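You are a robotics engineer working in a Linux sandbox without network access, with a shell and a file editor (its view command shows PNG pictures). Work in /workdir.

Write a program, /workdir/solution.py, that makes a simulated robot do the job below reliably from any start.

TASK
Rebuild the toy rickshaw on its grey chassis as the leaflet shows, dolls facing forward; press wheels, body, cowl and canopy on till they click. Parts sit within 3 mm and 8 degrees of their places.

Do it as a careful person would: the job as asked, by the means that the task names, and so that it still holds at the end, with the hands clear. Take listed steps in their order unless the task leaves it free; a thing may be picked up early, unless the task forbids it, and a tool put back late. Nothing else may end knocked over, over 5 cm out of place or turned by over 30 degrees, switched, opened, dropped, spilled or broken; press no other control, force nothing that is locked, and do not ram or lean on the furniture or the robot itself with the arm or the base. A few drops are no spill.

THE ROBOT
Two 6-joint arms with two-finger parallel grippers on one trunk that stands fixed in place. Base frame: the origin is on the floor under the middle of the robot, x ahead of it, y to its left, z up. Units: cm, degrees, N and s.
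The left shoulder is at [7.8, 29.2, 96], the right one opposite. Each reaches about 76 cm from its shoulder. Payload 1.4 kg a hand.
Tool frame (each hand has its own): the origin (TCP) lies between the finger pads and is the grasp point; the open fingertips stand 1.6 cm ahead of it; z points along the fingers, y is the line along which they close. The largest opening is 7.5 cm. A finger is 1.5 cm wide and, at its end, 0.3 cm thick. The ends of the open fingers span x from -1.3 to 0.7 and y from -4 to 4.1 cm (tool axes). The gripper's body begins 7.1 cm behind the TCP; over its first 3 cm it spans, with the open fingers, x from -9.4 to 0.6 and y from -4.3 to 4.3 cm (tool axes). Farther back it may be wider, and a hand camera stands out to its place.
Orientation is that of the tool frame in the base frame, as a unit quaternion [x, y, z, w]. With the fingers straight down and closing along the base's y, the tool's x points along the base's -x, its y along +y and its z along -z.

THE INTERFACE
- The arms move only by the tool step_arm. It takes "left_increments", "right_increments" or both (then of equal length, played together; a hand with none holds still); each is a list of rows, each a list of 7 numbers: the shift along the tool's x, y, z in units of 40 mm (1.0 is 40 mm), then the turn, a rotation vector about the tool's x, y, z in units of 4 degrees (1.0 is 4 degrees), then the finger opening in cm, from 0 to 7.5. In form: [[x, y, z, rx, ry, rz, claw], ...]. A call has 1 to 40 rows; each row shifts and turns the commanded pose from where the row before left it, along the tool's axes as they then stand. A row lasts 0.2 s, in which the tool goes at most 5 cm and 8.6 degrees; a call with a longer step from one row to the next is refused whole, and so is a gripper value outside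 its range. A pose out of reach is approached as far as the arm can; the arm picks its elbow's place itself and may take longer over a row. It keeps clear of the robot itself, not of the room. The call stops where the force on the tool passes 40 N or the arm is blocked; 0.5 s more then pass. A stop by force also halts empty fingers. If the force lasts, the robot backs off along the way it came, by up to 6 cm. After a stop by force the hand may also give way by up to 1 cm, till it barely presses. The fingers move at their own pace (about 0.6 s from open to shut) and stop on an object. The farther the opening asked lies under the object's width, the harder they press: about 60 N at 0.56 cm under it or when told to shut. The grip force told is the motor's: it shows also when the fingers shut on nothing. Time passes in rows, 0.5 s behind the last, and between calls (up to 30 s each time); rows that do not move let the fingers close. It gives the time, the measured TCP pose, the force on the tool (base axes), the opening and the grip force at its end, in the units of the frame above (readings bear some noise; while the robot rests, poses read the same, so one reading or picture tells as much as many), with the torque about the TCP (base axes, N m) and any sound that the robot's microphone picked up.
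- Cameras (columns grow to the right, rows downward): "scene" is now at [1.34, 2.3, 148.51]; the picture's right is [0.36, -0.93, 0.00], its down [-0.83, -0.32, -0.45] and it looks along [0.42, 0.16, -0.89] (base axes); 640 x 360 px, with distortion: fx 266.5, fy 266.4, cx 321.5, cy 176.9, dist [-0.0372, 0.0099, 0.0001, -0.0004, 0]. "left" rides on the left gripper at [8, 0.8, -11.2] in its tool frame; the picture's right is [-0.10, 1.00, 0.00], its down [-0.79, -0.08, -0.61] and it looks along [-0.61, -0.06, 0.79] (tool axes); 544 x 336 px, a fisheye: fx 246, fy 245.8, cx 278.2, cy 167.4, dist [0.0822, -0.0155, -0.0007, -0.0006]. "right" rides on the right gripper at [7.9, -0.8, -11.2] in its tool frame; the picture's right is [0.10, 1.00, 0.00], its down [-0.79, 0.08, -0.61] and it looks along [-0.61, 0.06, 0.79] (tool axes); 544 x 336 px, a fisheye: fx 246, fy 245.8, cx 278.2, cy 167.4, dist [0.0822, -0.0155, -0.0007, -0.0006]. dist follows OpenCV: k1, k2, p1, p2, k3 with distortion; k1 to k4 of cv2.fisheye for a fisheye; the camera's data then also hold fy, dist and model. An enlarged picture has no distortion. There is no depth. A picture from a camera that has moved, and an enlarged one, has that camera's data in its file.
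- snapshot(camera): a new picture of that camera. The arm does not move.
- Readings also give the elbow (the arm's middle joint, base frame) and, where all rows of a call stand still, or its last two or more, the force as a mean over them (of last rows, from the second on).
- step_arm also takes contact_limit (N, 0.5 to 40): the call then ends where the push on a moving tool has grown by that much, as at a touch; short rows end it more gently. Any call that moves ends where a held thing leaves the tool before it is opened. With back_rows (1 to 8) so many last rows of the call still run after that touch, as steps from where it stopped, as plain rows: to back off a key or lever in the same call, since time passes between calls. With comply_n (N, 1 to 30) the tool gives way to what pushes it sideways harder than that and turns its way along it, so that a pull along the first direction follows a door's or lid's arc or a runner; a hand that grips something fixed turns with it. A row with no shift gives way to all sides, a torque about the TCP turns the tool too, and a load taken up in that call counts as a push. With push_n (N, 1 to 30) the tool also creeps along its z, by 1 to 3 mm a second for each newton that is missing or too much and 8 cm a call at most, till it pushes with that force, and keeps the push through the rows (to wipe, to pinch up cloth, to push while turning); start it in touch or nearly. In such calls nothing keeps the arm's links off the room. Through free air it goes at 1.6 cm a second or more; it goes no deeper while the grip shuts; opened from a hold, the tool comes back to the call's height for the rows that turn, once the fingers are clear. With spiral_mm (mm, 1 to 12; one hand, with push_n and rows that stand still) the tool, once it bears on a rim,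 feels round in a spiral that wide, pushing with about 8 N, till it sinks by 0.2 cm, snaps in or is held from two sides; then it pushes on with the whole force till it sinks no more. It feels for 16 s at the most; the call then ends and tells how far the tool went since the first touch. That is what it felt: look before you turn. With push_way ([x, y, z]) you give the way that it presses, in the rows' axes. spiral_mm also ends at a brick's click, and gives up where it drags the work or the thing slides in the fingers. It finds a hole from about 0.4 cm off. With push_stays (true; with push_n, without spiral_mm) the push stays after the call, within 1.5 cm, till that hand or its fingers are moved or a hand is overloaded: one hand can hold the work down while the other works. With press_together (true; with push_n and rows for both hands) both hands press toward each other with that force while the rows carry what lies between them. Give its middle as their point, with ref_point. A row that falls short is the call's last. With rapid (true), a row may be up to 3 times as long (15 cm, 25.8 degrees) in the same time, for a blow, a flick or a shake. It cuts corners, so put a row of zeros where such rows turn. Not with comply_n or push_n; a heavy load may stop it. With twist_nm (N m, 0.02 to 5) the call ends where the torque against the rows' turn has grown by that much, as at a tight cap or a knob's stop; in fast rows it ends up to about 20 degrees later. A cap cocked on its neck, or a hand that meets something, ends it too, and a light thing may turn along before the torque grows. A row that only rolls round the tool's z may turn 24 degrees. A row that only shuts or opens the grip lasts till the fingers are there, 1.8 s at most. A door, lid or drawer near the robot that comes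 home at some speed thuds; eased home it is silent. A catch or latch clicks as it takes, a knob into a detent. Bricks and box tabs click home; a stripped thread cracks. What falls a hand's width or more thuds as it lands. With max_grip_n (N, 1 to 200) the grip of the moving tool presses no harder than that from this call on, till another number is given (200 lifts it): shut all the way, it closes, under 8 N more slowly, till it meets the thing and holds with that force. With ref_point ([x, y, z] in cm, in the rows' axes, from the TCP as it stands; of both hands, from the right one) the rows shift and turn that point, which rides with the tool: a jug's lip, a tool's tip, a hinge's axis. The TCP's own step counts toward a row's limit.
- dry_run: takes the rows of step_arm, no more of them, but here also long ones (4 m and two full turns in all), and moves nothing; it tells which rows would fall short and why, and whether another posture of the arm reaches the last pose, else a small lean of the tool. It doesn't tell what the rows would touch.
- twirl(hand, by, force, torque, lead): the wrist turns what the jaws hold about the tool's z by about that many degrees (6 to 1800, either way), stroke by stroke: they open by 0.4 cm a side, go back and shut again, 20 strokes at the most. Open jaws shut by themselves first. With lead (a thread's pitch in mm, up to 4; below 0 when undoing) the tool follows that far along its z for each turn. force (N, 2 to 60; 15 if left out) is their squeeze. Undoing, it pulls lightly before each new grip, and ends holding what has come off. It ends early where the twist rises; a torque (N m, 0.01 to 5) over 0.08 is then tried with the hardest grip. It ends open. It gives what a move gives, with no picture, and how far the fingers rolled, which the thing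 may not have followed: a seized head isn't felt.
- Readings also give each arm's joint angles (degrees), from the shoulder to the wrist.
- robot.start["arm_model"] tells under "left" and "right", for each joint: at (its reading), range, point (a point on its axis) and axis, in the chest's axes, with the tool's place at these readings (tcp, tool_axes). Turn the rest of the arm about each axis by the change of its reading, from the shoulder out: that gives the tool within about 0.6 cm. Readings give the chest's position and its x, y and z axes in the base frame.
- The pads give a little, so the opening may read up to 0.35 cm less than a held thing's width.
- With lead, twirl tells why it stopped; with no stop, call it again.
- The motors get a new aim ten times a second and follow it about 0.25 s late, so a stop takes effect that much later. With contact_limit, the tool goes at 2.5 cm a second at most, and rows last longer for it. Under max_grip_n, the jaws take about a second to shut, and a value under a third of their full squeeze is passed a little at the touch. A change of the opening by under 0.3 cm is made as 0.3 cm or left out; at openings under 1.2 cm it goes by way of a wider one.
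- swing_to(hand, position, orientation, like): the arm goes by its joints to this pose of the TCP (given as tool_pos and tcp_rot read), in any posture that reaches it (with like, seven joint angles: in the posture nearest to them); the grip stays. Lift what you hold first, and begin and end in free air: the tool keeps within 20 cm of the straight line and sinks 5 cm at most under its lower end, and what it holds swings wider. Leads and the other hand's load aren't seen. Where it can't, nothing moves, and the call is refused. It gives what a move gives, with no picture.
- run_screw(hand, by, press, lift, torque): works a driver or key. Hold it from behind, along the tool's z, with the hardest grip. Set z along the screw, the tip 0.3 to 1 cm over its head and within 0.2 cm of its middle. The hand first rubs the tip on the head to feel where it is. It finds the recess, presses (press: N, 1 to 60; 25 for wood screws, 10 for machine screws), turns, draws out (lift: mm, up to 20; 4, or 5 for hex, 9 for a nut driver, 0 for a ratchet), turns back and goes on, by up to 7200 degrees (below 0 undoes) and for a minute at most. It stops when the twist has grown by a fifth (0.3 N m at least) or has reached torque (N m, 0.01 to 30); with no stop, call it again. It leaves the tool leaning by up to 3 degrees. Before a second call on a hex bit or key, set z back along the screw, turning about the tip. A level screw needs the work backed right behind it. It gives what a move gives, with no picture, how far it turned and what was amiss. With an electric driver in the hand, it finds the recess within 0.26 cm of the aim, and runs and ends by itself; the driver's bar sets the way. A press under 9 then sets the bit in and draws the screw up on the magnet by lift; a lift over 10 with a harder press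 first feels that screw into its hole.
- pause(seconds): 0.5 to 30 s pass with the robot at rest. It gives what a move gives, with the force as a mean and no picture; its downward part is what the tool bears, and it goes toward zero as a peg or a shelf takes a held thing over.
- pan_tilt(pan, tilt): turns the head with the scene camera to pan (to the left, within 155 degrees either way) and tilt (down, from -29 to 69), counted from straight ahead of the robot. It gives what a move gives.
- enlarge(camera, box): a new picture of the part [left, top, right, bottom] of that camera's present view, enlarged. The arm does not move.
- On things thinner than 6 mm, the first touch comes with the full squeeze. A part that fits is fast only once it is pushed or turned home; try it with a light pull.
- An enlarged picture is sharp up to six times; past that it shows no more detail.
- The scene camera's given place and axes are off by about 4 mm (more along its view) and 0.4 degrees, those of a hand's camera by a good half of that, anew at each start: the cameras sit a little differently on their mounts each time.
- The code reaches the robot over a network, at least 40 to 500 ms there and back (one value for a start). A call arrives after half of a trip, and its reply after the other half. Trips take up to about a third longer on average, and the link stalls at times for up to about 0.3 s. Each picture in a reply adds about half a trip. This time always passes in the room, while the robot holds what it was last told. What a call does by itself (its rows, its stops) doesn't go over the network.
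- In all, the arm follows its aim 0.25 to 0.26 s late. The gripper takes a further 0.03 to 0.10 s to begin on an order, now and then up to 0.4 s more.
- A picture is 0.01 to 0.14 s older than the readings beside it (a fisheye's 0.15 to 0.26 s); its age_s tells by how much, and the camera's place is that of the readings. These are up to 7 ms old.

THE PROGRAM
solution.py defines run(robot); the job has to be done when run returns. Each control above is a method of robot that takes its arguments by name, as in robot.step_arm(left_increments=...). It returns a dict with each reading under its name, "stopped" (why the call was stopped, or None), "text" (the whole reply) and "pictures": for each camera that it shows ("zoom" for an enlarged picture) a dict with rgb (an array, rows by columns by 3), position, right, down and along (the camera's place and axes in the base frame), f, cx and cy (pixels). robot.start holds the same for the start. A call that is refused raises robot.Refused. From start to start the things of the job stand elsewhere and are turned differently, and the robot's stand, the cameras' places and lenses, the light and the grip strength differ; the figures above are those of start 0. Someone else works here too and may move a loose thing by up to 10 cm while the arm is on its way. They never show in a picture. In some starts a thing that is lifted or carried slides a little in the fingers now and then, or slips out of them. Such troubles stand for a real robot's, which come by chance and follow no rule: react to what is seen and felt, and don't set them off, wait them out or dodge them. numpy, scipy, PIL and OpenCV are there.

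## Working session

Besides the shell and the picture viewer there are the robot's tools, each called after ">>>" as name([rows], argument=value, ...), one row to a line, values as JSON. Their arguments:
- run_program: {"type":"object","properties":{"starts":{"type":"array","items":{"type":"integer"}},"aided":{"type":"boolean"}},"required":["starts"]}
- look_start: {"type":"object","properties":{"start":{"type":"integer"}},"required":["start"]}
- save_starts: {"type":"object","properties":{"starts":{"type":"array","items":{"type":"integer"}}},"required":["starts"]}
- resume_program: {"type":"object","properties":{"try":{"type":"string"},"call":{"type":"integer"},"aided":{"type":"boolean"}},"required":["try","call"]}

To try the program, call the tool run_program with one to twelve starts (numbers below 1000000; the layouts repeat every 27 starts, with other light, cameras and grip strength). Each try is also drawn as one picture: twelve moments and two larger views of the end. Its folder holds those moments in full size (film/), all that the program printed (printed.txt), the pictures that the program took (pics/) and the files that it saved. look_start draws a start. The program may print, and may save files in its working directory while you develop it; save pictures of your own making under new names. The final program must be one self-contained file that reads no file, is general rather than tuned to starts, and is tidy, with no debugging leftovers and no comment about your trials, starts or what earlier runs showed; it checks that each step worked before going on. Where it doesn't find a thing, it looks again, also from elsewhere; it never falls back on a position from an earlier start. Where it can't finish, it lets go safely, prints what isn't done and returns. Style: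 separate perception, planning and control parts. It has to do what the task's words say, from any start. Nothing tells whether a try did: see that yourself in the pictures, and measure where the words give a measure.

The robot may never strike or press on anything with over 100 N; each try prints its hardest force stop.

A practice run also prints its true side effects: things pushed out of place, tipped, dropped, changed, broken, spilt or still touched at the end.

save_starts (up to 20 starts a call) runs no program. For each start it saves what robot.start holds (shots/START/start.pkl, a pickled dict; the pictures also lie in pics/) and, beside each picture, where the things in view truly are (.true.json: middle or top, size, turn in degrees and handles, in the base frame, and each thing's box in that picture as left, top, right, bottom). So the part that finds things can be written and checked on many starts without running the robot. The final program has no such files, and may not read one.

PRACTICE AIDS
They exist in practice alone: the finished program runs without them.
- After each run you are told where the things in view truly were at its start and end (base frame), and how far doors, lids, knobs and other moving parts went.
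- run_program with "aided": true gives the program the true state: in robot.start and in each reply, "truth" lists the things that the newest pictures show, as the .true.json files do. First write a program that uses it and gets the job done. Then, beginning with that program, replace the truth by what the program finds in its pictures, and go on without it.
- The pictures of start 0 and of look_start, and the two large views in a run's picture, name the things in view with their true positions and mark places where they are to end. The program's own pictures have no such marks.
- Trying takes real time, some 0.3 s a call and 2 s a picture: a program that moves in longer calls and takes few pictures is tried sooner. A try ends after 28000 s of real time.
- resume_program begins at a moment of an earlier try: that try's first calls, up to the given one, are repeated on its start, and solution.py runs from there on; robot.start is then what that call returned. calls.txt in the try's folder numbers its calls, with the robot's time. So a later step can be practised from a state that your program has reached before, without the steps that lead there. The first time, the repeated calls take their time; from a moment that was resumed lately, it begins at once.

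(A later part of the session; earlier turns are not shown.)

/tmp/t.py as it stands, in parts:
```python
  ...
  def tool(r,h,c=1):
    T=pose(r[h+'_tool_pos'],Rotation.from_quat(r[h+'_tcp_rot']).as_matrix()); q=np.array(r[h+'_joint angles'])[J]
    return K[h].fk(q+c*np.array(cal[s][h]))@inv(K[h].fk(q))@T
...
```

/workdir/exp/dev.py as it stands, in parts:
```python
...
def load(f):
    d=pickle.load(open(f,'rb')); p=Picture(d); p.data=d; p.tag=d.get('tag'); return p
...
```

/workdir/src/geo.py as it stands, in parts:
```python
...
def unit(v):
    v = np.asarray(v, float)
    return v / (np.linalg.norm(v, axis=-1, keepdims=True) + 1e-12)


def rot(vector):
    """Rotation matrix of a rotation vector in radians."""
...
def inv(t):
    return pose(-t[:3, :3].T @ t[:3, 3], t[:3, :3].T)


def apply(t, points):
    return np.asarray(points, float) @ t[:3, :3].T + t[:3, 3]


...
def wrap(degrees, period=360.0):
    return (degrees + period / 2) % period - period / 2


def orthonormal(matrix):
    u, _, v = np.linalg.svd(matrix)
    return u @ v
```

View /tmp/a.png

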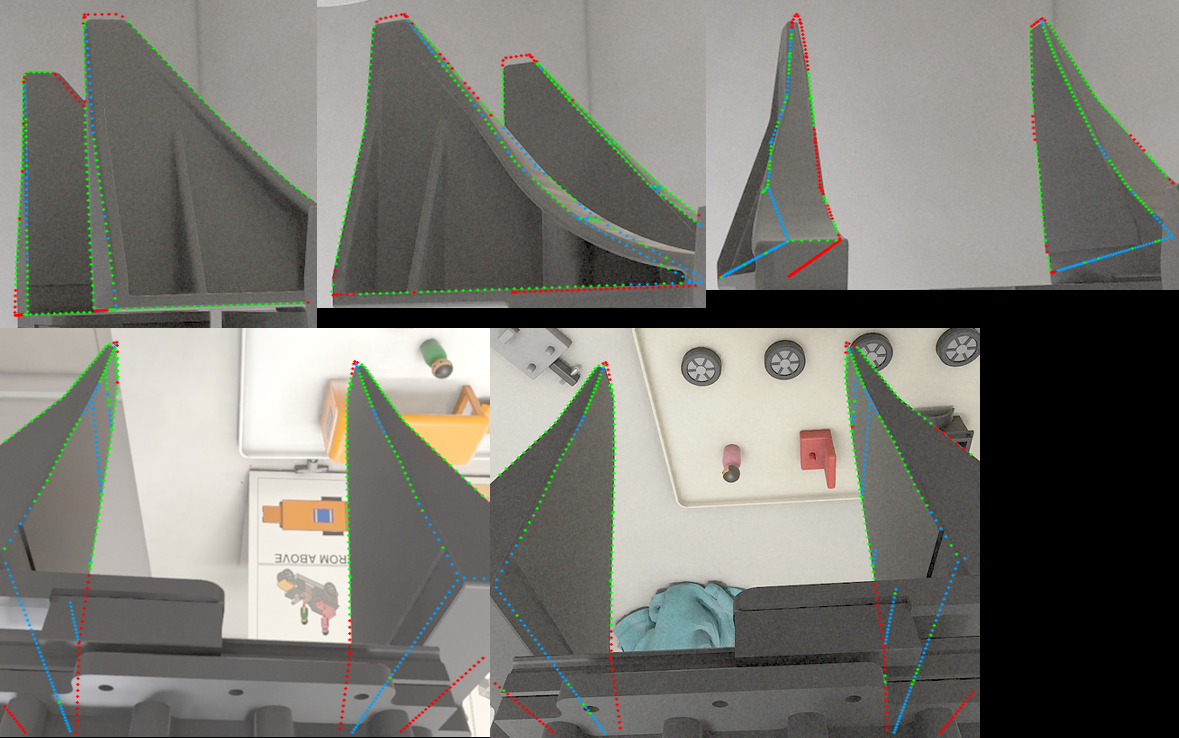

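```bash
cd /workdir; sed -i 's/^print(\[\[round.*/print(np.array([[par[f"{k}{i}"] for k in("xf","if","tf","xb","ib","tb")] for i in range(7)]))/; s/^Z=.*/Z=[1.52,1.3,0,-1.5,-3,-4.5,-6.2]/; s/^sheet/#sheet/' /tmp/t.py; python3 /tmp/t.py | tail -11
cat > src/kin.py <<'EOF'
import numpy as np
from geo import *

JOINTS = [0, 1, 3, 4, 5, 6]


class Chain:
    """The kinematics of one arm, as its motors read it. Joint angles are in degrees."""

    def __init__(self, start, side):
        model = start["arm_model"][side]
        chest = pose(start["chest position"], orthonormal(np.array(start["chest axes"]).T))
        self.home = np.array(model["at"])[JOINTS]
        self.limits = np.array(model["range"])[JOINTS]
        self.points = apply(chest, np.array(model["point"])[JOINTS])
        self.axes = unit(np.array(model["axis"])[JOINTS] @ chest[:3, :3].T)
        self.tool = chest @ pose(model["tcp"], orthonormal(np.array(model["tool_axes"]).T))
        self.base = self.points[0]
        self.wrist = self.points[5] + self.axes[5] * (self.axes[5] @ (self.points[4] - self.points[5]))
        self.wrist_in_tool = apply(inv(self.tool), self.wrist)
        self.azimuth = np.arctan2(*(self.wrist - self.base)[1::-1])
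        self.outward = np.array([np.cos(self.azimuth), np.sin(self.azimuth), 0.0])
        self.sideways = np.cross([0, 0, 1], self.outward)
        plane = [(p - self.base) @ self.outward + 1j * p[2] for p in (*self.points[1:4], self.wrist)]
        self.shoulder, self.links = plane[0], np.diff(plane)
        self.signs = np.sign([self.axes[0][2], *(-self.axes[1:4] @ self.sideways)])

    def forward(self, q):
        """The tool's pose, and a point on each joint's axis and its direction."""
        t, points, axes = np.eye(4), np.zeros((6, 3)), np.zeros((6, 3))
        for i, angle in enumerate(np.radians(q - self.home)):
            points[i], axes[i] = t[:3, :3] @ self.points[i] + t[:3, 3], t[:3, :3] @ self.axes[i]
            r = rot(self.axes[i] * angle)
            t = t @ pose(self.points[i] - r @ self.points[i], r)
        return t @ self.tool, points, axes

    def pose(self, q):
        return self.forward(q)[0]

    def inverse(self, target):
        """The elbow-up joint angles that reach a pose, whatever the joints' ranges, or None."""
        wrist = apply(target, self.wrist_in_tool) - [*self.base[:2], 0]
        azimuth = np.arctan2(wrist[1], wrist[0])
        axes = rot((0, 0, self.azimuth - azimuth)) @ target[:3, :3]
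        along = axes[:, 2]
        last = (along @ self.outward + 1j * along[2]) / (abs(along @ self.outward + 1j * along[2]) + 1e-9)
        upper, fore, hand = np.abs(self.links)
        span = np.hypot(wrist[0], wrist[1]) + 1j * wrist[2] - last * hand - self.shoulder
        if not abs(upper - fore) + 1 < abs(span) < upper + fore:
            return None
        elbow = span / abs(span) * upper * np.exp(1j * np.arccos((upper ** 2 + abs(span) ** 2 - fore ** 2)
                                                                 / (2 * upper * abs(span))))
        pitches = np.angle(np.array([elbow, span - elbow, last]) / self.links)
        turns = np.r_[azimuth - self.azimuth, np.diff(np.r_[0, pitches])] * self.signs
        axes = rot(self.sideways * pitches[2]) @ axes
        first = self.tool[:3, 2]
        turns = np.r_[turns, np.arctan2(np.cross(first, axes[:, 2]) @ self.axes[4], first @ axes[:, 2])]
        axes = rot(-self.axes[4] * turns[4]) @ axes
        first = self.tool[:3, 0]
        turns = np.r_[turns, np.arctan2(np.cross(first, axes[:, 0]) @ self.axes[5], first @ axes[:, 0])]
        middle = self.limits.mean(1)
        return middle + wrap(self.home + np.degrees(turns) - middle)

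    def leeway(self, q):
        """How many degrees the nearest joint is from its end; a nearly straight elbow counts as an end."""
        bend = np.degrees(np.angle(self.links[0] / self.links[1])) - self.signs[2] * (q[2] - self.home[2])
        return min(np.min(q - self.limits[:, 0]), np.min(self.limits[:, 1] - q), bend - 15)

    def weight_torques(self, q):
        """Roughly what the arm's own weight puts on each joint, in N m."""
        t, points, axes = self.forward(q)
        places = [points[1], points[1:3].mean(0), points[2:4].mean(0), points[4], points[5], apply(t, (-4, 0, -10))]
        forces = np.outer([0, 14, 10, 4.5, 4, 7.5], [0, 0, -1])
        return np.array([np.cross(places[i:] - points[i], forces[i:]).sum(0) @ axes[i] for i in range(6)]) / 100
EOF
cat > /tmp/t3.py <<'EOF'
import sys,pickle,time; sys.path.insert(0,'/workdir/src')
from kin import *
np.set_printoptions(precision=2,suppress=True,linewidth=200)
rng=np.random.default_rng(0)
for s in (0,3,7):
  st=pickle.load(open(f'/workdir/shots/{s}/start.pkl','rb'))
  for h in('left','right'):
    c=Chain(st,h); e=[];t=time.time()
    for i in range(200):
        q=rng.uniform([-60,-20,35,-80,15,-115],[60,70,150,80,165,115]); q2=c.inverse(c.pose(q))
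        if q2 is None: e.append([99,99]);continue
        T=inv(c.pose(q))@c.pose(q2); e.append([np.linalg.norm(T[:3,3]),np.abs(q-q2).max()])
    print(h,np.percentile(e,[50,90,100],axis=0).T.ravel(),(time.time()-t)/200,np.abs(c.links),c.wrist_in_tool,c.signs,[round(c.leeway(np.array([0,20,x,0,90,0.])),1) for x in (10,30,50)])
EOF
python3 /tmp/t3.py
```

```text
[-0.07 -0.04 -0.09] [-0.32  0.41  0.03]
[-0.38  0.04  0.01] [-0.17  0.8  -0.25]
[ 0.22  0.22 -0.08] [-0.24  0.73  0.15]
[ 0.04  0.08 -0.03] [-0.11  0.47 -0.12]
[[ 0.48 -0.04  0.03 -0.25  0.05  0.08]
 [ 0.65  0.    0.25 -0.54  0.    0.27]
 [ 0.68  0.    0.44 -1.7   0.    0.49]
 [ 0.66  0.    0.73 -3.06  0.08  0.76]
 [ 0.67  0.16  1.34 -4.39  0.17  1.41]
 [ 0.66  0.21  1.97 -6.18  0.32  1.66]
 [ 0.66  0.43  2.58 -9.14  0.3   1.5 ]]
left [  0.     0.     0.01   0.02   0.02 179.98] 0.000496666431427002 [26.4  25.22  7.4 ] [ -4.4    0.   -16.63] [-1. -1. -1. -1.] [np.float64(-18.8), np.float64(1.2), np.float64(21.2)]
right [0.01 0.01 0.01 0.06 0.06 0.08] 0.0004927980899810791 [26.4  25.22  7.4 ] [ -4.39  -0.   -16.63] [ 1. -1. -1. -1.] [np.float64(-18.8), np.float64(1.2), np.float64(21.2)]
left [  0.     0.     0.     0.01   0.01 180.11] 0.00047559738159179686 [26.4  25.22  7.4 ] [ -4.4    0.   -16.63] [-1. -1. -1. -1.] [np.float64(-18.8), np.float64(1.2), np.float64(21.2)]
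right [0.   0.01 0.01 0.02 0.02 0.04] 0.0004829561710357666 [26.4  25.22  7.4 ] [ -4.39   0.   -16.63] [ 1. -1. -1. -1.] [np.float64(-18.8), np.float64(1.2), np.float64(21.2)]
left [  0.     0.01   0.01   0.02   0.03 179.98] 0.0004826235771179199 [26.4  25.22  7.41] [ -4.4    0.   -16.63] [-1. -1. -1. -1.] [np.float64(-18.8), np.float64(1.2), np.float64(21.2)]
right [  0.01   0.01   0.01   0.03   0.04 180.  ] 0.0004259669780731201 [26.4  25.23  7.4 ] [ -4.4    0.   -16.63] [ 1. -1. -1. -1.] [np.float64(-18.8), np.float64(1.2), np.float64(21.2)]
```

```bash
cd /workdir && ls -la . src exp runs shots && wc -l src/* exp/*.py
```

```text
.:
total 40
drwxr-xr-x  8 agent agent 4096 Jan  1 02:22 .
drwxr-xr-x 22 root  root  4096 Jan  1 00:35 ..
drwxr-xr-x  3 agent agent 4096 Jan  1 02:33 exp
drwxr-xr-x  2 agent agent 4096 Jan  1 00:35 pics
drwxr-xr-x  9 agent agent 4096 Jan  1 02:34 runs
drwxr-xr-x 19 agent agent 4096 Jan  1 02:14 shots
-rw-r--r--  1 agent agent 1711 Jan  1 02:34 solution.py
drwxr-xr-x  3 agent agent 4096 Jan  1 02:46 src
drwxr-xr-x  3 agent agent 4096 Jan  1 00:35 start0

exp:
total 40
drwxr-xr-x 3 agent agent 4096 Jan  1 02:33 .
drwxr-xr-x 8 agent agent 4096 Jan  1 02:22 ..
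drwxr-xr-x 2 agent agent 4096 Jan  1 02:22 __pycache__
-rw-r--r-- 1 agent agent 4785 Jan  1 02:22 basic.py
-rw-r--r-- 1 agent agent 5176 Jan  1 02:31 dev.py
-rw-r--r-- 1 agent agent  397 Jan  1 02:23 mont.py
-rw-r--r-- 1 agent agent 4600 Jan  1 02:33 pm.py

runs:
total 36
drwxr-xr-x 9 agent agent 4096 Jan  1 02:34 .
drwxr-xr-x 8 agent agent 4096 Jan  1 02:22 ..
drwxr-xr-x 3 agent agent 4096 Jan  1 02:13 002_start1
drwxr-xr-x 4 agent agent 4096 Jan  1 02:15 004_start0
drwxr-xr-x 4 agent agent 4096 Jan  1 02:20 005_start0
drwxr-xr-x 4 agent agent 4096 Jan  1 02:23 006_start0
drwxr-xr-x 4 agent agent 4096 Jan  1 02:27 007_start0
drwxr-xr-x 4 agent agent 4096 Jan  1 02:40 008_start0
drwxr-xr-x 4 agent agent 4096 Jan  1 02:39 008_start6

shots:
total 76
drwxr-xr-x 19 agent agent 4096 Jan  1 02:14 .
drwxr-xr-x  8 agent agent 4096 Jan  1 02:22 ..
drwxr-xr-x  3 agent agent 4096 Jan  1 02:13 0
drwxr-xr-x  3 agent agent 4096 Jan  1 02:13 1
drwxr-xr-x  3 agent agent 4096 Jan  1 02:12 10
drwxr-xr-x  3 agent agent 4096 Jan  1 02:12 11
drwxr-xr-x  3 agent agent 4096 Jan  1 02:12 12
drwxr-xr-x  3 agent agent 4096 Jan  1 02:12 13
drwxr-xr-x  3 agent agent 4096 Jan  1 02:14 14
drwxr-xr-x  3 agent agent 4096 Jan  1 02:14 15
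drwxr-xr-x  3 agent agent 4096 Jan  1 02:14 16
drwxr-xr-x  3 agent agent 4096 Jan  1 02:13 2
drwxr-xr-x  3 agent agent 4096 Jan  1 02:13 3
drwxr-xr-x  3 agent agent 4096 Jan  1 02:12 4
drwxr-xr-x  3 agent agent 4096 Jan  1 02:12 5
drwxr-xr-x  3 agent agent 4096 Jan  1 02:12 6
drwxr-xr-x  3 agent agent 4096 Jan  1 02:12 7
drwxr-xr-x  3 agent agent 4096 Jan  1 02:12 8
drwxr-xr-x  3 agent agent 4096 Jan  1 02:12 9

src:
total 52
drwxr-xr-x 3 agent agent  4096 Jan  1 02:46 .
drwxr-xr-x 8 agent agent  4096 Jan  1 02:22 ..
drwxr-xr-x 2 agent agent  4096 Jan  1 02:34 __pycache__
-rw-r--r-- 1 agent agent  1662 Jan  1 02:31 geo.py
-rw-r--r-- 1 agent agent  4201 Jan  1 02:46 kin.py
-rw-r--r-- 1 agent agent   495 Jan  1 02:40 parts.py
-rw-r--r-- 1 agent agent  5830 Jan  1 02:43 shapes.py
-rw-r--r-- 1 agent agent 13632 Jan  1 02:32 vision.py
      0 src/__pycache__
     69 src/geo.py
     74 src/kin.py
      4 src/parts.py
    111 src/shapes.py
    260 src/vision.py
     97 exp/basic.py
     87 exp/dev.py
      9 exp/mont.py
     51 exp/pm.py
    762 totalwc: src/__pycache__: Is a directory
```

```bash
cd /workdir && cat src/geo.py src/shapes.py
```

```text
import numpy as np
from scipy.spatial.transform import Rotation


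def unit(v):
    v = np.asarray(v, float)
    return v / (np.linalg.norm(v, axis=-1, keepdims=True) + 1e-12)


def rot(vector):
    """Rotation matrix of a rotation vector in radians."""
    x, y, z = vector
    angle = (x * x + y * y + z * z) ** 0.5
    if angle < 1e-12:
        return np.eye(3)
    k = np.array([[0, -z, y], [z, 0, -x], [-y, x, 0]]) / angle
    return np.eye(3) + np.sin(angle) * k + (1 - np.cos(angle)) * k @ k


def rotvec(matrix):
    return Rotation.from_matrix(matrix[:3, :3]).as_rotvec()


def pose(position=(0, 0, 0), axes=None):
    t = np.eye(4)
    t[:3, 3] = position
    if axes is not None:
        t[:3, :3] = axes
    return t


def shift(x=0.0, y=0.0, z=0.0):
    return pose((x, y, z))


def turn(axis, degrees):
    if isinstance(axis, str):
        axis = np.eye(3)["xyz".index(axis)]
    return pose(axes=rot(unit(axis) * np.radians(degrees)))


def inv(t):
    return pose(-t[:3, :3].T @ t[:3, 3], t[:3, :3].T)


def apply(t, points):
    return np.asarray(points, float) @ t[:3, :3].T + t[:3, 3]


def angle_between(a, b):
    """Angle in degrees between the orientations of two poses."""
    return np.degrees(np.arccos(np.clip((np.trace(a[:3, :3].T @ b[:3, :3]) - 1) / 2, -1, 1)))


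def blend(a, b, s):
    return pose(a[:3, 3] + s * (b[:3, 3] - a[:3, 3]), a[:3, :3] @ rot(s * rotvec(a[:3, :3].T @ b[:3, :3])))


def heading(t):
    return np.degrees(np.arctan2(t[1, 0], t[0, 0]))


def wrap(degrees, period=360.0):
    return (degrees + period / 2) % period - period / 2


def orthonormal(matrix):
    u, _, v = np.linalg.svd(matrix)
    return u @ v
import numpy as np
from scipy.spatial import ConvexHull
from geo import *

COLOURS = dict(
    table=(195, 190, 180), grey=(110, 108, 108), black=(32, 32, 32), finger=(38, 38, 38), hole=(10, 10, 10),
    steel=(120, 120, 120), lead=(75, 73, 73), red=(150, 35, 32), brown=(88, 48, 28), orange=(205, 110, 25),
    blue=(42, 65, 135), strap=(165, 155, 130), green=(40, 100, 40), pink=(160, 75, 95), skin=(160, 105, 60),
    hair=(38, 32, 28), yellow=(170, 130, 15), lamp=(150, 145, 125), wood=(140, 105, 60), hub=(105, 105, 105))


class Solid:
    """A convex piece of one colour: the hull of some points, swollen by a rounding radius."""

    def __init__(self, points, colour, radius=0.0, trust=1.0):
        self.points, self.colour, self.radius, self.trust = np.asarray(points, float), colour, radius, trust

    def moved(self, t):
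        return Solid(apply(t, self.points), self.colour, self.radius, self.trust)


def box(x, y, z, colour, radius=0.0, trust=1.0):
    spans = [(-s, s) if np.isscalar(s) else sorted(s) for s in (x, y, z)]
    x, y, z = [(low + radius, high - radius) for low, high in spans]
    return Solid([(a, b, c) for a in x for b in y for c in z], colour, radius, trust)


def slab(outline, y, colour, radius=0.0, trust=1.0):
    """An outline in the x-z plane, drawn out along y."""
    return Solid([(a, b, c) for a, c in outline for b in ((-y, y) if np.isscalar(y) else y)], colour, radius, trust)


def lathe(profile, colour, at=(0, 0, 0), axis="z", sides=20, trust=1.0):
    """A profile of (radius, height) pairs, turned about an axis."""
    angles = np.arange(sides) * 2 * np.pi / sides
    swell = 1 + (1 - np.cos(np.pi / sides)) * 0.6
    points = np.array([(r * swell * np.cos(a), r * swell * np.sin(a), h) for r, h in profile for a in angles])
    order = dict(x=[2, 0, 1], y=[1, 2, 0], z=[0, 1, 2])[axis]
    return Solid(points[:, order] + at, colour, trust=trust)


def mirrored(*solids):
    return [*solids, *(s.moved(np.diag([1.0, -1, 1, 1])) for s in solids)]


class Shape:
    """Solids made ready for sight tests (face planes) and for fitting (points along the edges)."""

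    def __init__(self, solids, spacing=0.2):
        self.solids = solids
        planes, starts, rows = [], [], []
        for index, solid in enumerate(solids):
            hull = ConvexHull(solid.points)
            faces = hull.equations[np.unique(hull.equations.round(4), axis=0, return_index=True)[1]]
            starts.append(sum(map(len, planes)))
            planes.append(faces - [0, 0, 0, solid.radius])
            if solid.trust > 0:
                rows += [(*row, index) for row in self._edge_points(hull, spacing)]
        self.planes, self.starts = np.vstack(planes).astype(np.float32), np.array(starts)
        rows = np.array(rows).reshape(-1, 14)
        self.point, self.tangent, self.face_a, self.face_b = (rows[:, i:i + 3] for i in (0, 3, 6, 9))
        self.length, self.owner = rows[:, 12], rows[:, 13].astype(int)
        self.radius = np.array([s.radius for s in solids])[self.owner]
        self.trust = np.array([s.trust for s in solids])[self.owner]
        self.sharp = (np.sum(self.face_a * self.face_b, 1) < 0.65) & (self.radius < 0.04)
        self.colours = np.array([COLOURS[s.colour] for s in solids], float)
        for out, along in ((self.face_a, self.face_b), (self.face_b, self.face_a)):
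            beyond = self._heights(self.point + 0.06 * out - 0.03 * along)
            alike = np.all(self.colours[:, None] == self.colours[self.owner], 2)
            self.sharp &= ~np.any((beyond < 0) & alike, 0)
        corners = np.vstack([s.points + sign * s.radius for s in solids for sign in (-1, 1)])
        self.low, self.high = corners.min(0), corners.max(0)
        self.middle, self.reach = (self.low + self.high) / 2, np.linalg.norm(self.high - self.low) / 2

    @staticmethod
    def _edge_points(hull, spacing):
        for face, neighbours in enumerate(hull.neighbors):
            for corner, other in enumerate(neighbours):
                a, b = hull.equations[face, :3], hull.equations[other, :3]
                if other < face or a @ b > 0.9999:
                    continue
                start, end = hull.points[np.delete(hull.simplices[face], corner)]
                length = np.linalg.norm(end - start)
                count = max(1, int(round(length / spacing)))
                for s in (np.arange(count) + 0.5) / count:
                    yield (*(start + s * (end - start)), *((end - start) / length), *a, *b, length / count)

    def cast(self, origin, rays):
        """Distance along each unit ray to the first solid that it meets (inf if none), and that solid."""
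        depth, solid = np.full(len(rays), np.inf), np.zeros(len(rays), int)
        to_middle = self.middle - origin
        along = rays @ to_middle
        near = np.flatnonzero(to_middle @ to_middle - along ** 2 < self.reach ** 2)
        if len(near):
            height = (self.planes[:, :3] @ origin + self.planes[:, 3]).astype(np.float32)[:, None]
            slope = self.planes[:, :3] @ rays[near].T.astype(np.float32)
            slope[slope == 0] = 1e-9
            crossing = -height / slope
            enter = np.maximum.reduceat(np.where(slope < 0, crossing, 0), self.starts)
            leave = np.minimum.reduceat(np.where(slope > 0, crossing, np.inf), self.starts)
            enter[(enter >= leave) | (enter <= 0)] = np.inf
            solid[near] = enter.argmin(0)
            depth[near] = enter.min(0)
        return depth, solid

    def _heights(self, points):
        return np.maximum.reduceat(self.planes[:, :3] @ points.T.astype(np.float32) + self.planes[:, 3:], self.starts)

    def clearance(self, points):
        """A lower bound of each point's distance from the shape (below zero inside it)."""
        return self._heights(points).min(0)
```

```bash
cd /workdir && cat src/vision.py src/parts.py src/kin.py
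```

```text
import cv2
import numpy as np
from scipy.ndimage import gaussian_filter1d, maximum_filter1d
from geo import *
from shapes import *


def tones(rgb):
    """Lightness and two colour differences, on a scale that shadows change little."""
    r, g, b = np.moveaxis(np.log(np.asarray(rgb, np.float32) + 40), -1, 0)
    return np.stack([(r + g + b) / 3, (r - g) * 0.9, (b - g) * 0.9], -1)


class Picture:
    """A camera picture with its lens; `pose` is the camera's place as far as it is known."""

    def __init__(self, data, camera_pose=None):
        self.rgb = data["rgb"]
        self.read_pose = pose(data["position"], orthonormal(np.array([data["right"], data["down"], data["along"]]).T))
        self.pose = self.read_pose if camera_pose is None else camera_pose
        self.focal = np.array([data["f"], data.get("fy", data["f"])])
        self.centre = np.array([data["cx"], data["cy"]])
        self.fisheye = np.asarray(data["dist"]) if data.get("model") == "fisheye" else None
        self.size = np.array(self.rgb.shape[1::-1])
        self.tones = tones(cv2.GaussianBlur(self.rgb.astype(np.float32), (0, 0), 0.6))

    def _bend(self, angle):
        return angle * (1 + sum(k * angle ** (2 * i + 2) for i, k in enumerate(self.fisheye)))

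    def pixels(self, points):
        """Pixels of points given in the camera's frame."""
        if self.fisheye is None:
            return points[..., :2] / np.maximum(points[..., 2:], 1e-3) * self.focal + self.centre
        out = np.linalg.norm(points[..., :2], axis=-1, keepdims=True) + 1e-9
        angle = np.minimum(np.arctan2(out, points[..., 2:]), 1.7)
        return points[..., :2] / out * self._bend(angle) * self.focal + self.centre

    def rays(self, pixels):
        """Unit rays, in the camera's frame, through pixels."""
        flat = (np.asarray(pixels, float) - self.centre) / self.focal
        if self.fisheye is None:
            return unit(np.concatenate([flat, np.ones_like(flat[..., :1])], -1))
        bent = np.linalg.norm(flat, axis=-1, keepdims=True) + 1e-9
        angles = np.linspace(0, 1.6, 400)
        angle = np.interp(bent, self._bend(angles), angles)
        return np.concatenate([flat / bent * np.sin(angle), np.cos(angle)], -1)

    def inside(self, pixels, margin=2):
        return np.all((pixels > margin) & (pixels < self.size - 1 - margin), -1)

    def sample(self, pixels, image=None):
        pixels = pixels.astype(np.float32)
        return cv2.remap(self.tones if image is None else image, pixels[..., 0], pixels[..., 1], cv2.INTER_LINEAR,
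                         borderMode=cv2.BORDER_REPLICATE)


def first_hits(placed, rays):
    """Depth and colour of what each ray from the camera meets; `placed` holds (shape, pose in the camera)."""
    depth, colour = np.full(len(rays), np.inf), np.tile(np.array(COLOURS["table"], float), (len(rays), 1))
    for shape, t in placed:
        hit, solid = shape.cast(inv(t)[:3, 3], rays @ t[:3, :3])
        nearer = hit < depth
        depth[nearer], colour[nearer] = hit[nearer], shape.colours[solid[nearer]]
    return depth, colour


class Outline:
    """The edges of a shape that a picture should show, and how well the picture shows an edge beside each."""

    def __init__(self, picture, shape, t, others=(), most=420):
        point = apply(t, shape.point)
        ray = unit(point)
        local = ray @ t[:3, :3]
        facing_a, facing_b = -np.sum(shape.face_a * local, 1), -np.sum(shape.face_b * local, 1)
        rim = facing_a * facing_b < 0
        index = np.flatnonzero(rim | (shape.sharp & (facing_a > 0) & (facing_b > 0)))
        across = np.cross(shape.tangent[index], local[index])
        weight = np.linalg.norm(across, axis=1) * shape.length[index] * shape.trust[index]
        across = unit(across)
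        across *= np.where(np.sum(across * (shape.face_a + shape.face_b)[index], 1) < 0, -1, 1)[:, None]
        normal = across @ t[:3, :3].T
        point = point[index] + normal * shape.radius[index, None]
        keep = np.flatnonzero(picture.inside(picture.pixels(point), 4) & (point[:, 2] > 1) & (weight > 0.01))
        if len(keep) > 2 * most:
            weight *= len(keep) / (2 * most)
            keep = keep[np.linspace(0, len(keep) - 1, 2 * most).astype(int)]
        index, point, normal, weight = index[keep], point[keep], normal[keep], weight[keep]
        distance = np.linalg.norm(point, axis=1)
        rays = unit(np.vstack([point + 0.045 * normal, point - 0.045 * normal]))
        depth, colour = first_hits([(shape, t), *others], rays)
        depth = depth.reshape(2, -1) - distance
        contrast = -np.diff(tones(colour).reshape(2, -1, 3), axis=0)[0]
        distinct = np.linalg.norm(contrast, axis=1) > 0.25
        rim = rim[index]
        seen = (depth[0] > np.where(rim, -0.03, -0.25)) & (depth[1] > -0.45) & (depth[1] < 0.45)
        seen &= distinct | ~rim | (depth[0] > 0.15)
        glancing = rim & shape.sharp[index] & (np.maximum(facing_a, facing_b)[index] < 0.25)
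        weight *= np.where(distinct, 1.0, 0.3) * np.where(glancing, 0.4, 1.0)
        self.index, self.weight, self.distinct = index[seen], weight[seen], distinct[seen]
        self.point, self.normal, self.contrast = point[seen], normal[seen], contrast[seen]
        self.local_point, self.local_normal = apply(inv(t), self.point), self.normal @ t[:3, :3]
        self.picture = picture
        self.pixel = picture.pixels(self.point)
        tangent = unit(picture.pixels(self.point + 0.01 * np.cross(self.normal, unit(self.point))) - self.pixel)
        outward = (picture.pixels(self.point + 0.01 * self.normal) - self.pixel) / 0.01
        outward -= tangent * np.sum(outward * tangent, 1, keepdims=True)
        self.scale = np.linalg.norm(outward, axis=1)
        self.tangent, self.outward = tangent, unit(outward)

    def __len__(self):
        return len(self.index)

    def search(self, span):
        """Rates each step, up to `span` pixels to both sides of each point, as a place for its edge."""
        self.span = span = int(np.ceil(span)) + 3
        steps = np.arange(-span, span + 1)
        line = self.pixel[:, None] + steps[:, None] * self.outward[:, None]
        width = np.clip(0.07 * np.median(self.scale), 1.0, 3.0)
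        strips = [self.picture.sample(line + s * width * self.tangent[:, None]) for s in (-1, 0, 1)]
        slope = gaussian_filter1d(sum(strips) / 3, 0.9, axis=1, order=1, mode="nearest")
        plain = np.linalg.norm(slope, axis=2)
        signed = np.einsum("nsc,nc->ns", slope, unit(self.contrast))
        doubt = np.interp(np.linalg.norm(self.contrast, axis=1), [0.25, 0.5, 0.9], [1.0, 0.7, 0.25])
        strength = np.maximum(signed, doubt[:, None] * plain)
        askew = np.linalg.norm(strips[2] - strips[0], axis=2) / (2 * width)
        self.strength = strength
        clear = np.maximum(strength - 0.8 * askew - 0.004, 0)
        full = 0.012 + 0.03 * np.sum(self.contrast ** 2, 1, keepdims=True)
        peak = strength >= maximum_filter1d(strength, 3, axis=1)
        self.rating = np.where(peak & self.picture.inside(line, 1), clear / (clear + full), 0)
        self.rating[:, [0, -1]] = 0
        bend = np.minimum(np.roll(strength, 1, 1) + np.roll(strength, -1, 1) - 2 * strength, -1e-9)
        self.place = steps + np.clip((np.roll(strength, 1, 1) - np.roll(strength, -1, 1)) / (2 * bend), -0.5, 0.5)
        return self

    def offsets(self, t):
        """How many pixels outward each edge point lies if the shape stands at `t`."""
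        moved = apply(t, self.local_point)
        return np.sum((self.picture.pixels(moved) - self.pixel) * self.outward, 1)

    def match(self, offsets, slack):
        """For each point, the way in pixels to its likeliest edge, and that edge's merit."""
        gap = self.place - offsets[:, None]
        merit = self.rating ** 2 * np.exp(-0.5 * (gap / slack) ** 2)
        best = merit.argmax(1)[:, None]
        return np.take_along_axis(gap, best, 1)[:, 0], np.take_along_axis(merit, best, 1)[:, 0]

    def best_shift(self, span, slack):
        """The shift in the picture, within `span` pixels, that brings the most edges into line, and its merit."""
        wide = gaussian_filter1d(self.rating ** 2, slack, axis=1, mode="constant") * slack * 2.5
        grid = np.arange(-np.ceil(span / slack), np.ceil(span / slack) + 1) * slack
        shifts = np.stack(np.meshgrid(grid, grid), -1).reshape(-1, 2)
        shifts = shifts[np.linalg.norm(shifts, axis=1) <= span]
        columns = np.clip(np.rint(self.outward @ shifts.T).astype(int) + self.span, 0, 2 * self.span)
        merit = self.weight @ np.take_along_axis(np.minimum(wide, 0.8), columns, 1) / self.weight.sum()
        best = np.argmax(merit * (1 - 0.15 * np.sum(shifts ** 2, 1) / span ** 2))
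        return shifts[best], merit[best]

    def agreement(self, t=None):
        """The share of the outline that has an edge right on it."""
        gap = self.place - (0 if t is None else self.offsets(t)[:, None])
        slack = np.maximum(1.2, 0.04 * self.scale)[:, None]
        found = np.max(np.minimum(self.rating / 0.45, 1) * (np.abs(gap) < slack), 1)
        return float(self.weight @ found / (self.weight.sum() + 1e-9))


class Body:
    """Something with a pose that a fit may change: a part, a finger pair or a camera."""

    def __init__(self, shape, t):
        self.shape, self.pose = shape, t


def adjoint(t):
    x, y, z = t[:3, 3]
    r = t[:3, :3]
    return np.block([[r, np.array([[0, -z, y], [z, 0, -x], [-y, x, 0]]) @ r], [np.zeros((3, 3)), r]])


def twist_pose(twist):
    return pose(twist[:3], rot(twist[3:]))


def pose_twist(t):
    return np.r_[t[:3, 3], rotvec(t)]


class Tie:
    """The belief that frame `at` on body `b` lies at `expected` in body `a` (None: in the room), with spreads
    in cm and degrees along and about the axes of `expected`."""

    def __init__(self, a, b, expected, cm, degrees, at=np.eye(4)):
        self.a, self.b, self.expected, self.at = a, b, expected, at
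        self.stiffness = 1 / np.r_[np.broadcast_to(cm, 3), np.radians(np.broadcast_to(degrees, 3))]

    def linear(self):
        base = np.eye(4) if self.a is None else self.a.pose
        frame = self.b.pose @ self.at
        error = inv(base @ self.expected) @ frame
        scale = self.stiffness[:, None] * np.kron(np.eye(2), error[:3, :3])
        slopes = [(self.b, scale @ adjoint(inv(self.at))), (self.a, -scale @ adjoint(inv(frame) @ base))]
        return self.stiffness * pose_twist(error), slopes


def outline_of(picture, body, scenery, most=420):
    view = inv(picture.pose)
    others = [(other.shape, view @ other.pose) for other in scenery if other is not body]
    return Outline(picture, body.shape, view @ body.pose, others, most)


def adjust(sightings, free, ties, scenery, slacks=(0.25, 0.1, 0.04)):
    """Moves the `free` bodies and pictures till the (picture, body) pairs in `sightings` agree with their edges
    and with the ties. Edges are sought ever nearer, within about `slacks` cm. Gives each pair's agreement."""
    column = {id(item): slice(6 * i, 6 * i + 6) for i, item in enumerate(free)}
    outlines = []
    for slack in slacks:
        outlines = [outline_of(picture, body, scenery) for picture, body in sightings]
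        for outline in filter(len, outlines):
            outline.search(max(3.0, 2.5 * slack * np.median(outline.scale)))
        for narrowing in (1.0, 0.8, 0.6, 0.5, 0.4):
            blocks = [tie.linear() for tie in ties]
            for outline, (picture, body) in zip(outlines, sightings):
                if len(outline):
                    t = inv(picture.pose) @ body.pose
                    reach = max(0.9, narrowing * slack * np.median(outline.scale))
                    gap, merit = outline.match(outline.offsets(t), reach)
                    root = np.sqrt(merit * outline.weight) / max(1.0, 0.5 * reach)
                    slope = np.hstack([outline.local_normal, np.cross(outline.local_point, outline.local_normal)])
                    slope *= (root * outline.scale)[:, None]
                    blocks.append((-root * gap, [(body, slope), (picture, -slope @ adjoint(inv(t)))]))
            normal, pull = np.eye(6 * len(free)) * 1e-3, np.zeros(6 * len(free))
            for error, slopes in blocks:
                jacobian = np.zeros((len(error), len(pull)))
                for item, slope in slopes:
                    if id(item) in column:
                        jacobian[:, column[id(item)]] += slope
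                normal += jacobian.T @ jacobian
                pull -= jacobian.T @ error
            step = np.linalg.solve(normal, pull)
            for item in free:
                item.pose = item.pose @ twist_pose(step[column[id(item)]])
    return [outline.agreement(inv(picture.pose) @ body.pose) if len(outline) else 0.0
            for outline, (picture, body) in zip(outlines, sightings)]


def slide(picture, body, scenery, span, move_camera=False):
    """Shifts the body across the view (or the camera the other way), by up to `span` cm, onto its edges."""
    outline = outline_of(picture, body, scenery, 200)
    if len(outline) < 6:
        return 0.0
    scale = np.median(outline.scale)
    pixels, merit = outline.search(span * scale).best_shift(span * scale, max(1.0, span * scale / 12, 0.07 * scale))
    middle = np.average(outline.point, 0, outline.weight)
    target = picture.rays(picture.pixels(middle) + pixels) * np.linalg.norm(middle)
    way = shift(*(picture.pose[:3, :3] @ (target - middle)))
    if move_camera:
        picture.pose = inv(way) @ picture.pose
    else:
        body.pose = way @ body.pose
    return merit
from shapes import *
def peg(x,y,z0,z1,col,r=.3,t=.18,c=.17): return lathe([(r,z0),(r,z1-c),(t,z1)],col,(x,y,0),sides=12)
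CHASSIS=Shape([box((0,12.9),2.5,(0,1.2),'grey',.03),box((12.9,15.48),.36,(.15,1.17),'black'),box((-.24,0),2.38,(.2,.8),'black'),box((8.6,9.2),.82,(1.2,1.83),'grey'),
 *mirrored(lathe([(.28,2.5),(.28,3.15),(.18,3.3)],'steel',(2.9,0,.65),'y',12,.3),lathe([(.28,.36),(.28,1.05),(.18,1.2)],'steel',(14.7,0,.65),'y',12,.3),peg(3.5,1.3,1.2,2,'grey'),peg(12.,1.3,1.2,2,'grey'))])
import numpy as np
from geo import *

JOINTS = [0, 1, 3, 4, 5, 6]


class Chain:
    """The kinematics of one arm, as its motors read it. Joint angles are in degrees."""

    def __init__(self, start, side):
        model = start["arm_model"][side]
        chest = pose(start["chest position"], orthonormal(np.array(start["chest axes"]).T))
        self.home = np.array(model["at"])[JOINTS]
        self.limits = np.array(model["range"])[JOINTS]
        self.points = apply(chest, np.array(model["point"])[JOINTS])
        self.axes = unit(np.array(model["axis"])[JOINTS] @ chest[:3, :3].T)
        self.tool = chest @ pose(model["tcp"], orthonormal(np.array(model["tool_axes"]).T))
        self.base = self.points[0]
        self.wrist = self.points[5] + self.axes[5] * (self.axes[5] @ (self.points[4] - self.points[5]))
        self.wrist_in_tool = apply(inv(self.tool), self.wrist)
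        self.azimuth = np.arctan2(*(self.wrist - self.base)[1::-1])
        self.outward = np.array([np.cos(self.azimuth), np.sin(self.azimuth), 0.0])
        self.sideways = np.cross([0, 0, 1], self.outward)
        plane = [(p - self.base) @ self.outward + 1j * p[2] for p in (*self.points[1:4], self.wrist)]
        self.shoulder, self.links = plane[0], np.diff(plane)
        self.signs = np.sign([self.axes[0][2], *(-self.axes[1:4] @ self.sideways)])

    def forward(self, q):
        """The tool's pose, and a point on each joint's axis and its direction."""
        t, points, axes = np.eye(4), np.zeros((6, 3)), np.zeros((6, 3))
        for i, angle in enumerate(np.radians(q - self.home)):
            points[i], axes[i] = t[:3, :3] @ self.points[i] + t[:3, 3], t[:3, :3] @ self.axes[i]
            r = rot(self.axes[i] * angle)
            t = t @ pose(self.points[i] - r @ self.points[i], r)
        return t @ self.tool, points, axes

    def pose(self, q):
        return self.forward(q)[0]

    def inverse(self, target):
        """The elbow-up joint angles that reach a pose, whatever the joints' ranges, or None."""
        wrist = apply(target, self.wrist_in_tool) - [*self.base[:2], 0]
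        azimuth = np.arctan2(wrist[1], wrist[0])
        axes = rot((0, 0, self.azimuth - azimuth)) @ target[:3, :3]
        along = axes[:, 2]
        last = (along @ self.outward + 1j * along[2]) / (abs(along @ self.outward + 1j * along[2]) + 1e-9)
        upper, fore, hand = np.abs(self.links)
        span = np.hypot(wrist[0], wrist[1]) + 1j * wrist[2] - last * hand - self.shoulder
        if not abs(upper - fore) + 1 < abs(span) < upper + fore:
            return None
        elbow = span / abs(span) * upper * np.exp(1j * np.arccos((upper ** 2 + abs(span) ** 2 - fore ** 2)
                                                                 / (2 * upper * abs(span))))
        pitches = np.angle(np.array([elbow, span - elbow, last]) / self.links)
        turns = np.r_[azimuth - self.azimuth, np.diff(np.r_[0, pitches])] * self.signs
        axes = rot(self.sideways * pitches[2]) @ axes
        first = self.tool[:3, 2]
        turns = np.r_[turns, np.arctan2(np.cross(first, axes[:, 2]) @ self.axes[4], first @ axes[:, 2])]
        axes = rot(-self.axes[4] * turns[4]) @ axes
        first = self.tool[:3, 0]
        turns = np.r_[turns, np.arctan2(np.cross(first, axes[:, 0]) @ self.axes[5], first @ axes[:, 0])]
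        middle = self.limits.mean(1)
        return middle + wrap(self.home + np.degrees(turns) - middle)

    def leeway(self, q):
        """How many degrees the nearest joint is from its end; a nearly straight elbow counts as an end."""
        bend = np.degrees(np.angle(self.links[0] / self.links[1])) - self.signs[2] * (q[2] - self.home[2])
        return min(np.min(q - self.limits[:, 0]), np.min(self.limits[:, 1] - q), bend - 15)

    def weight_torques(self, q):
        """Roughly what the arm's own weight puts on each joint, in N m."""
        t, points, axes = self.forward(q)
        places = [points[1], points[1:3].mean(0), points[2:4].mean(0), points[4], points[5], apply(t, (-4, 0, -10))]
        forces = np.outer([0, 14, 10, 4.5, 4, 7.5], [0, 0, -1])
        return np.array([np.cross(places[i:] - points[i], forces[i:]).sum(0) @ axes[i] for i in range(6)]) / 100
```

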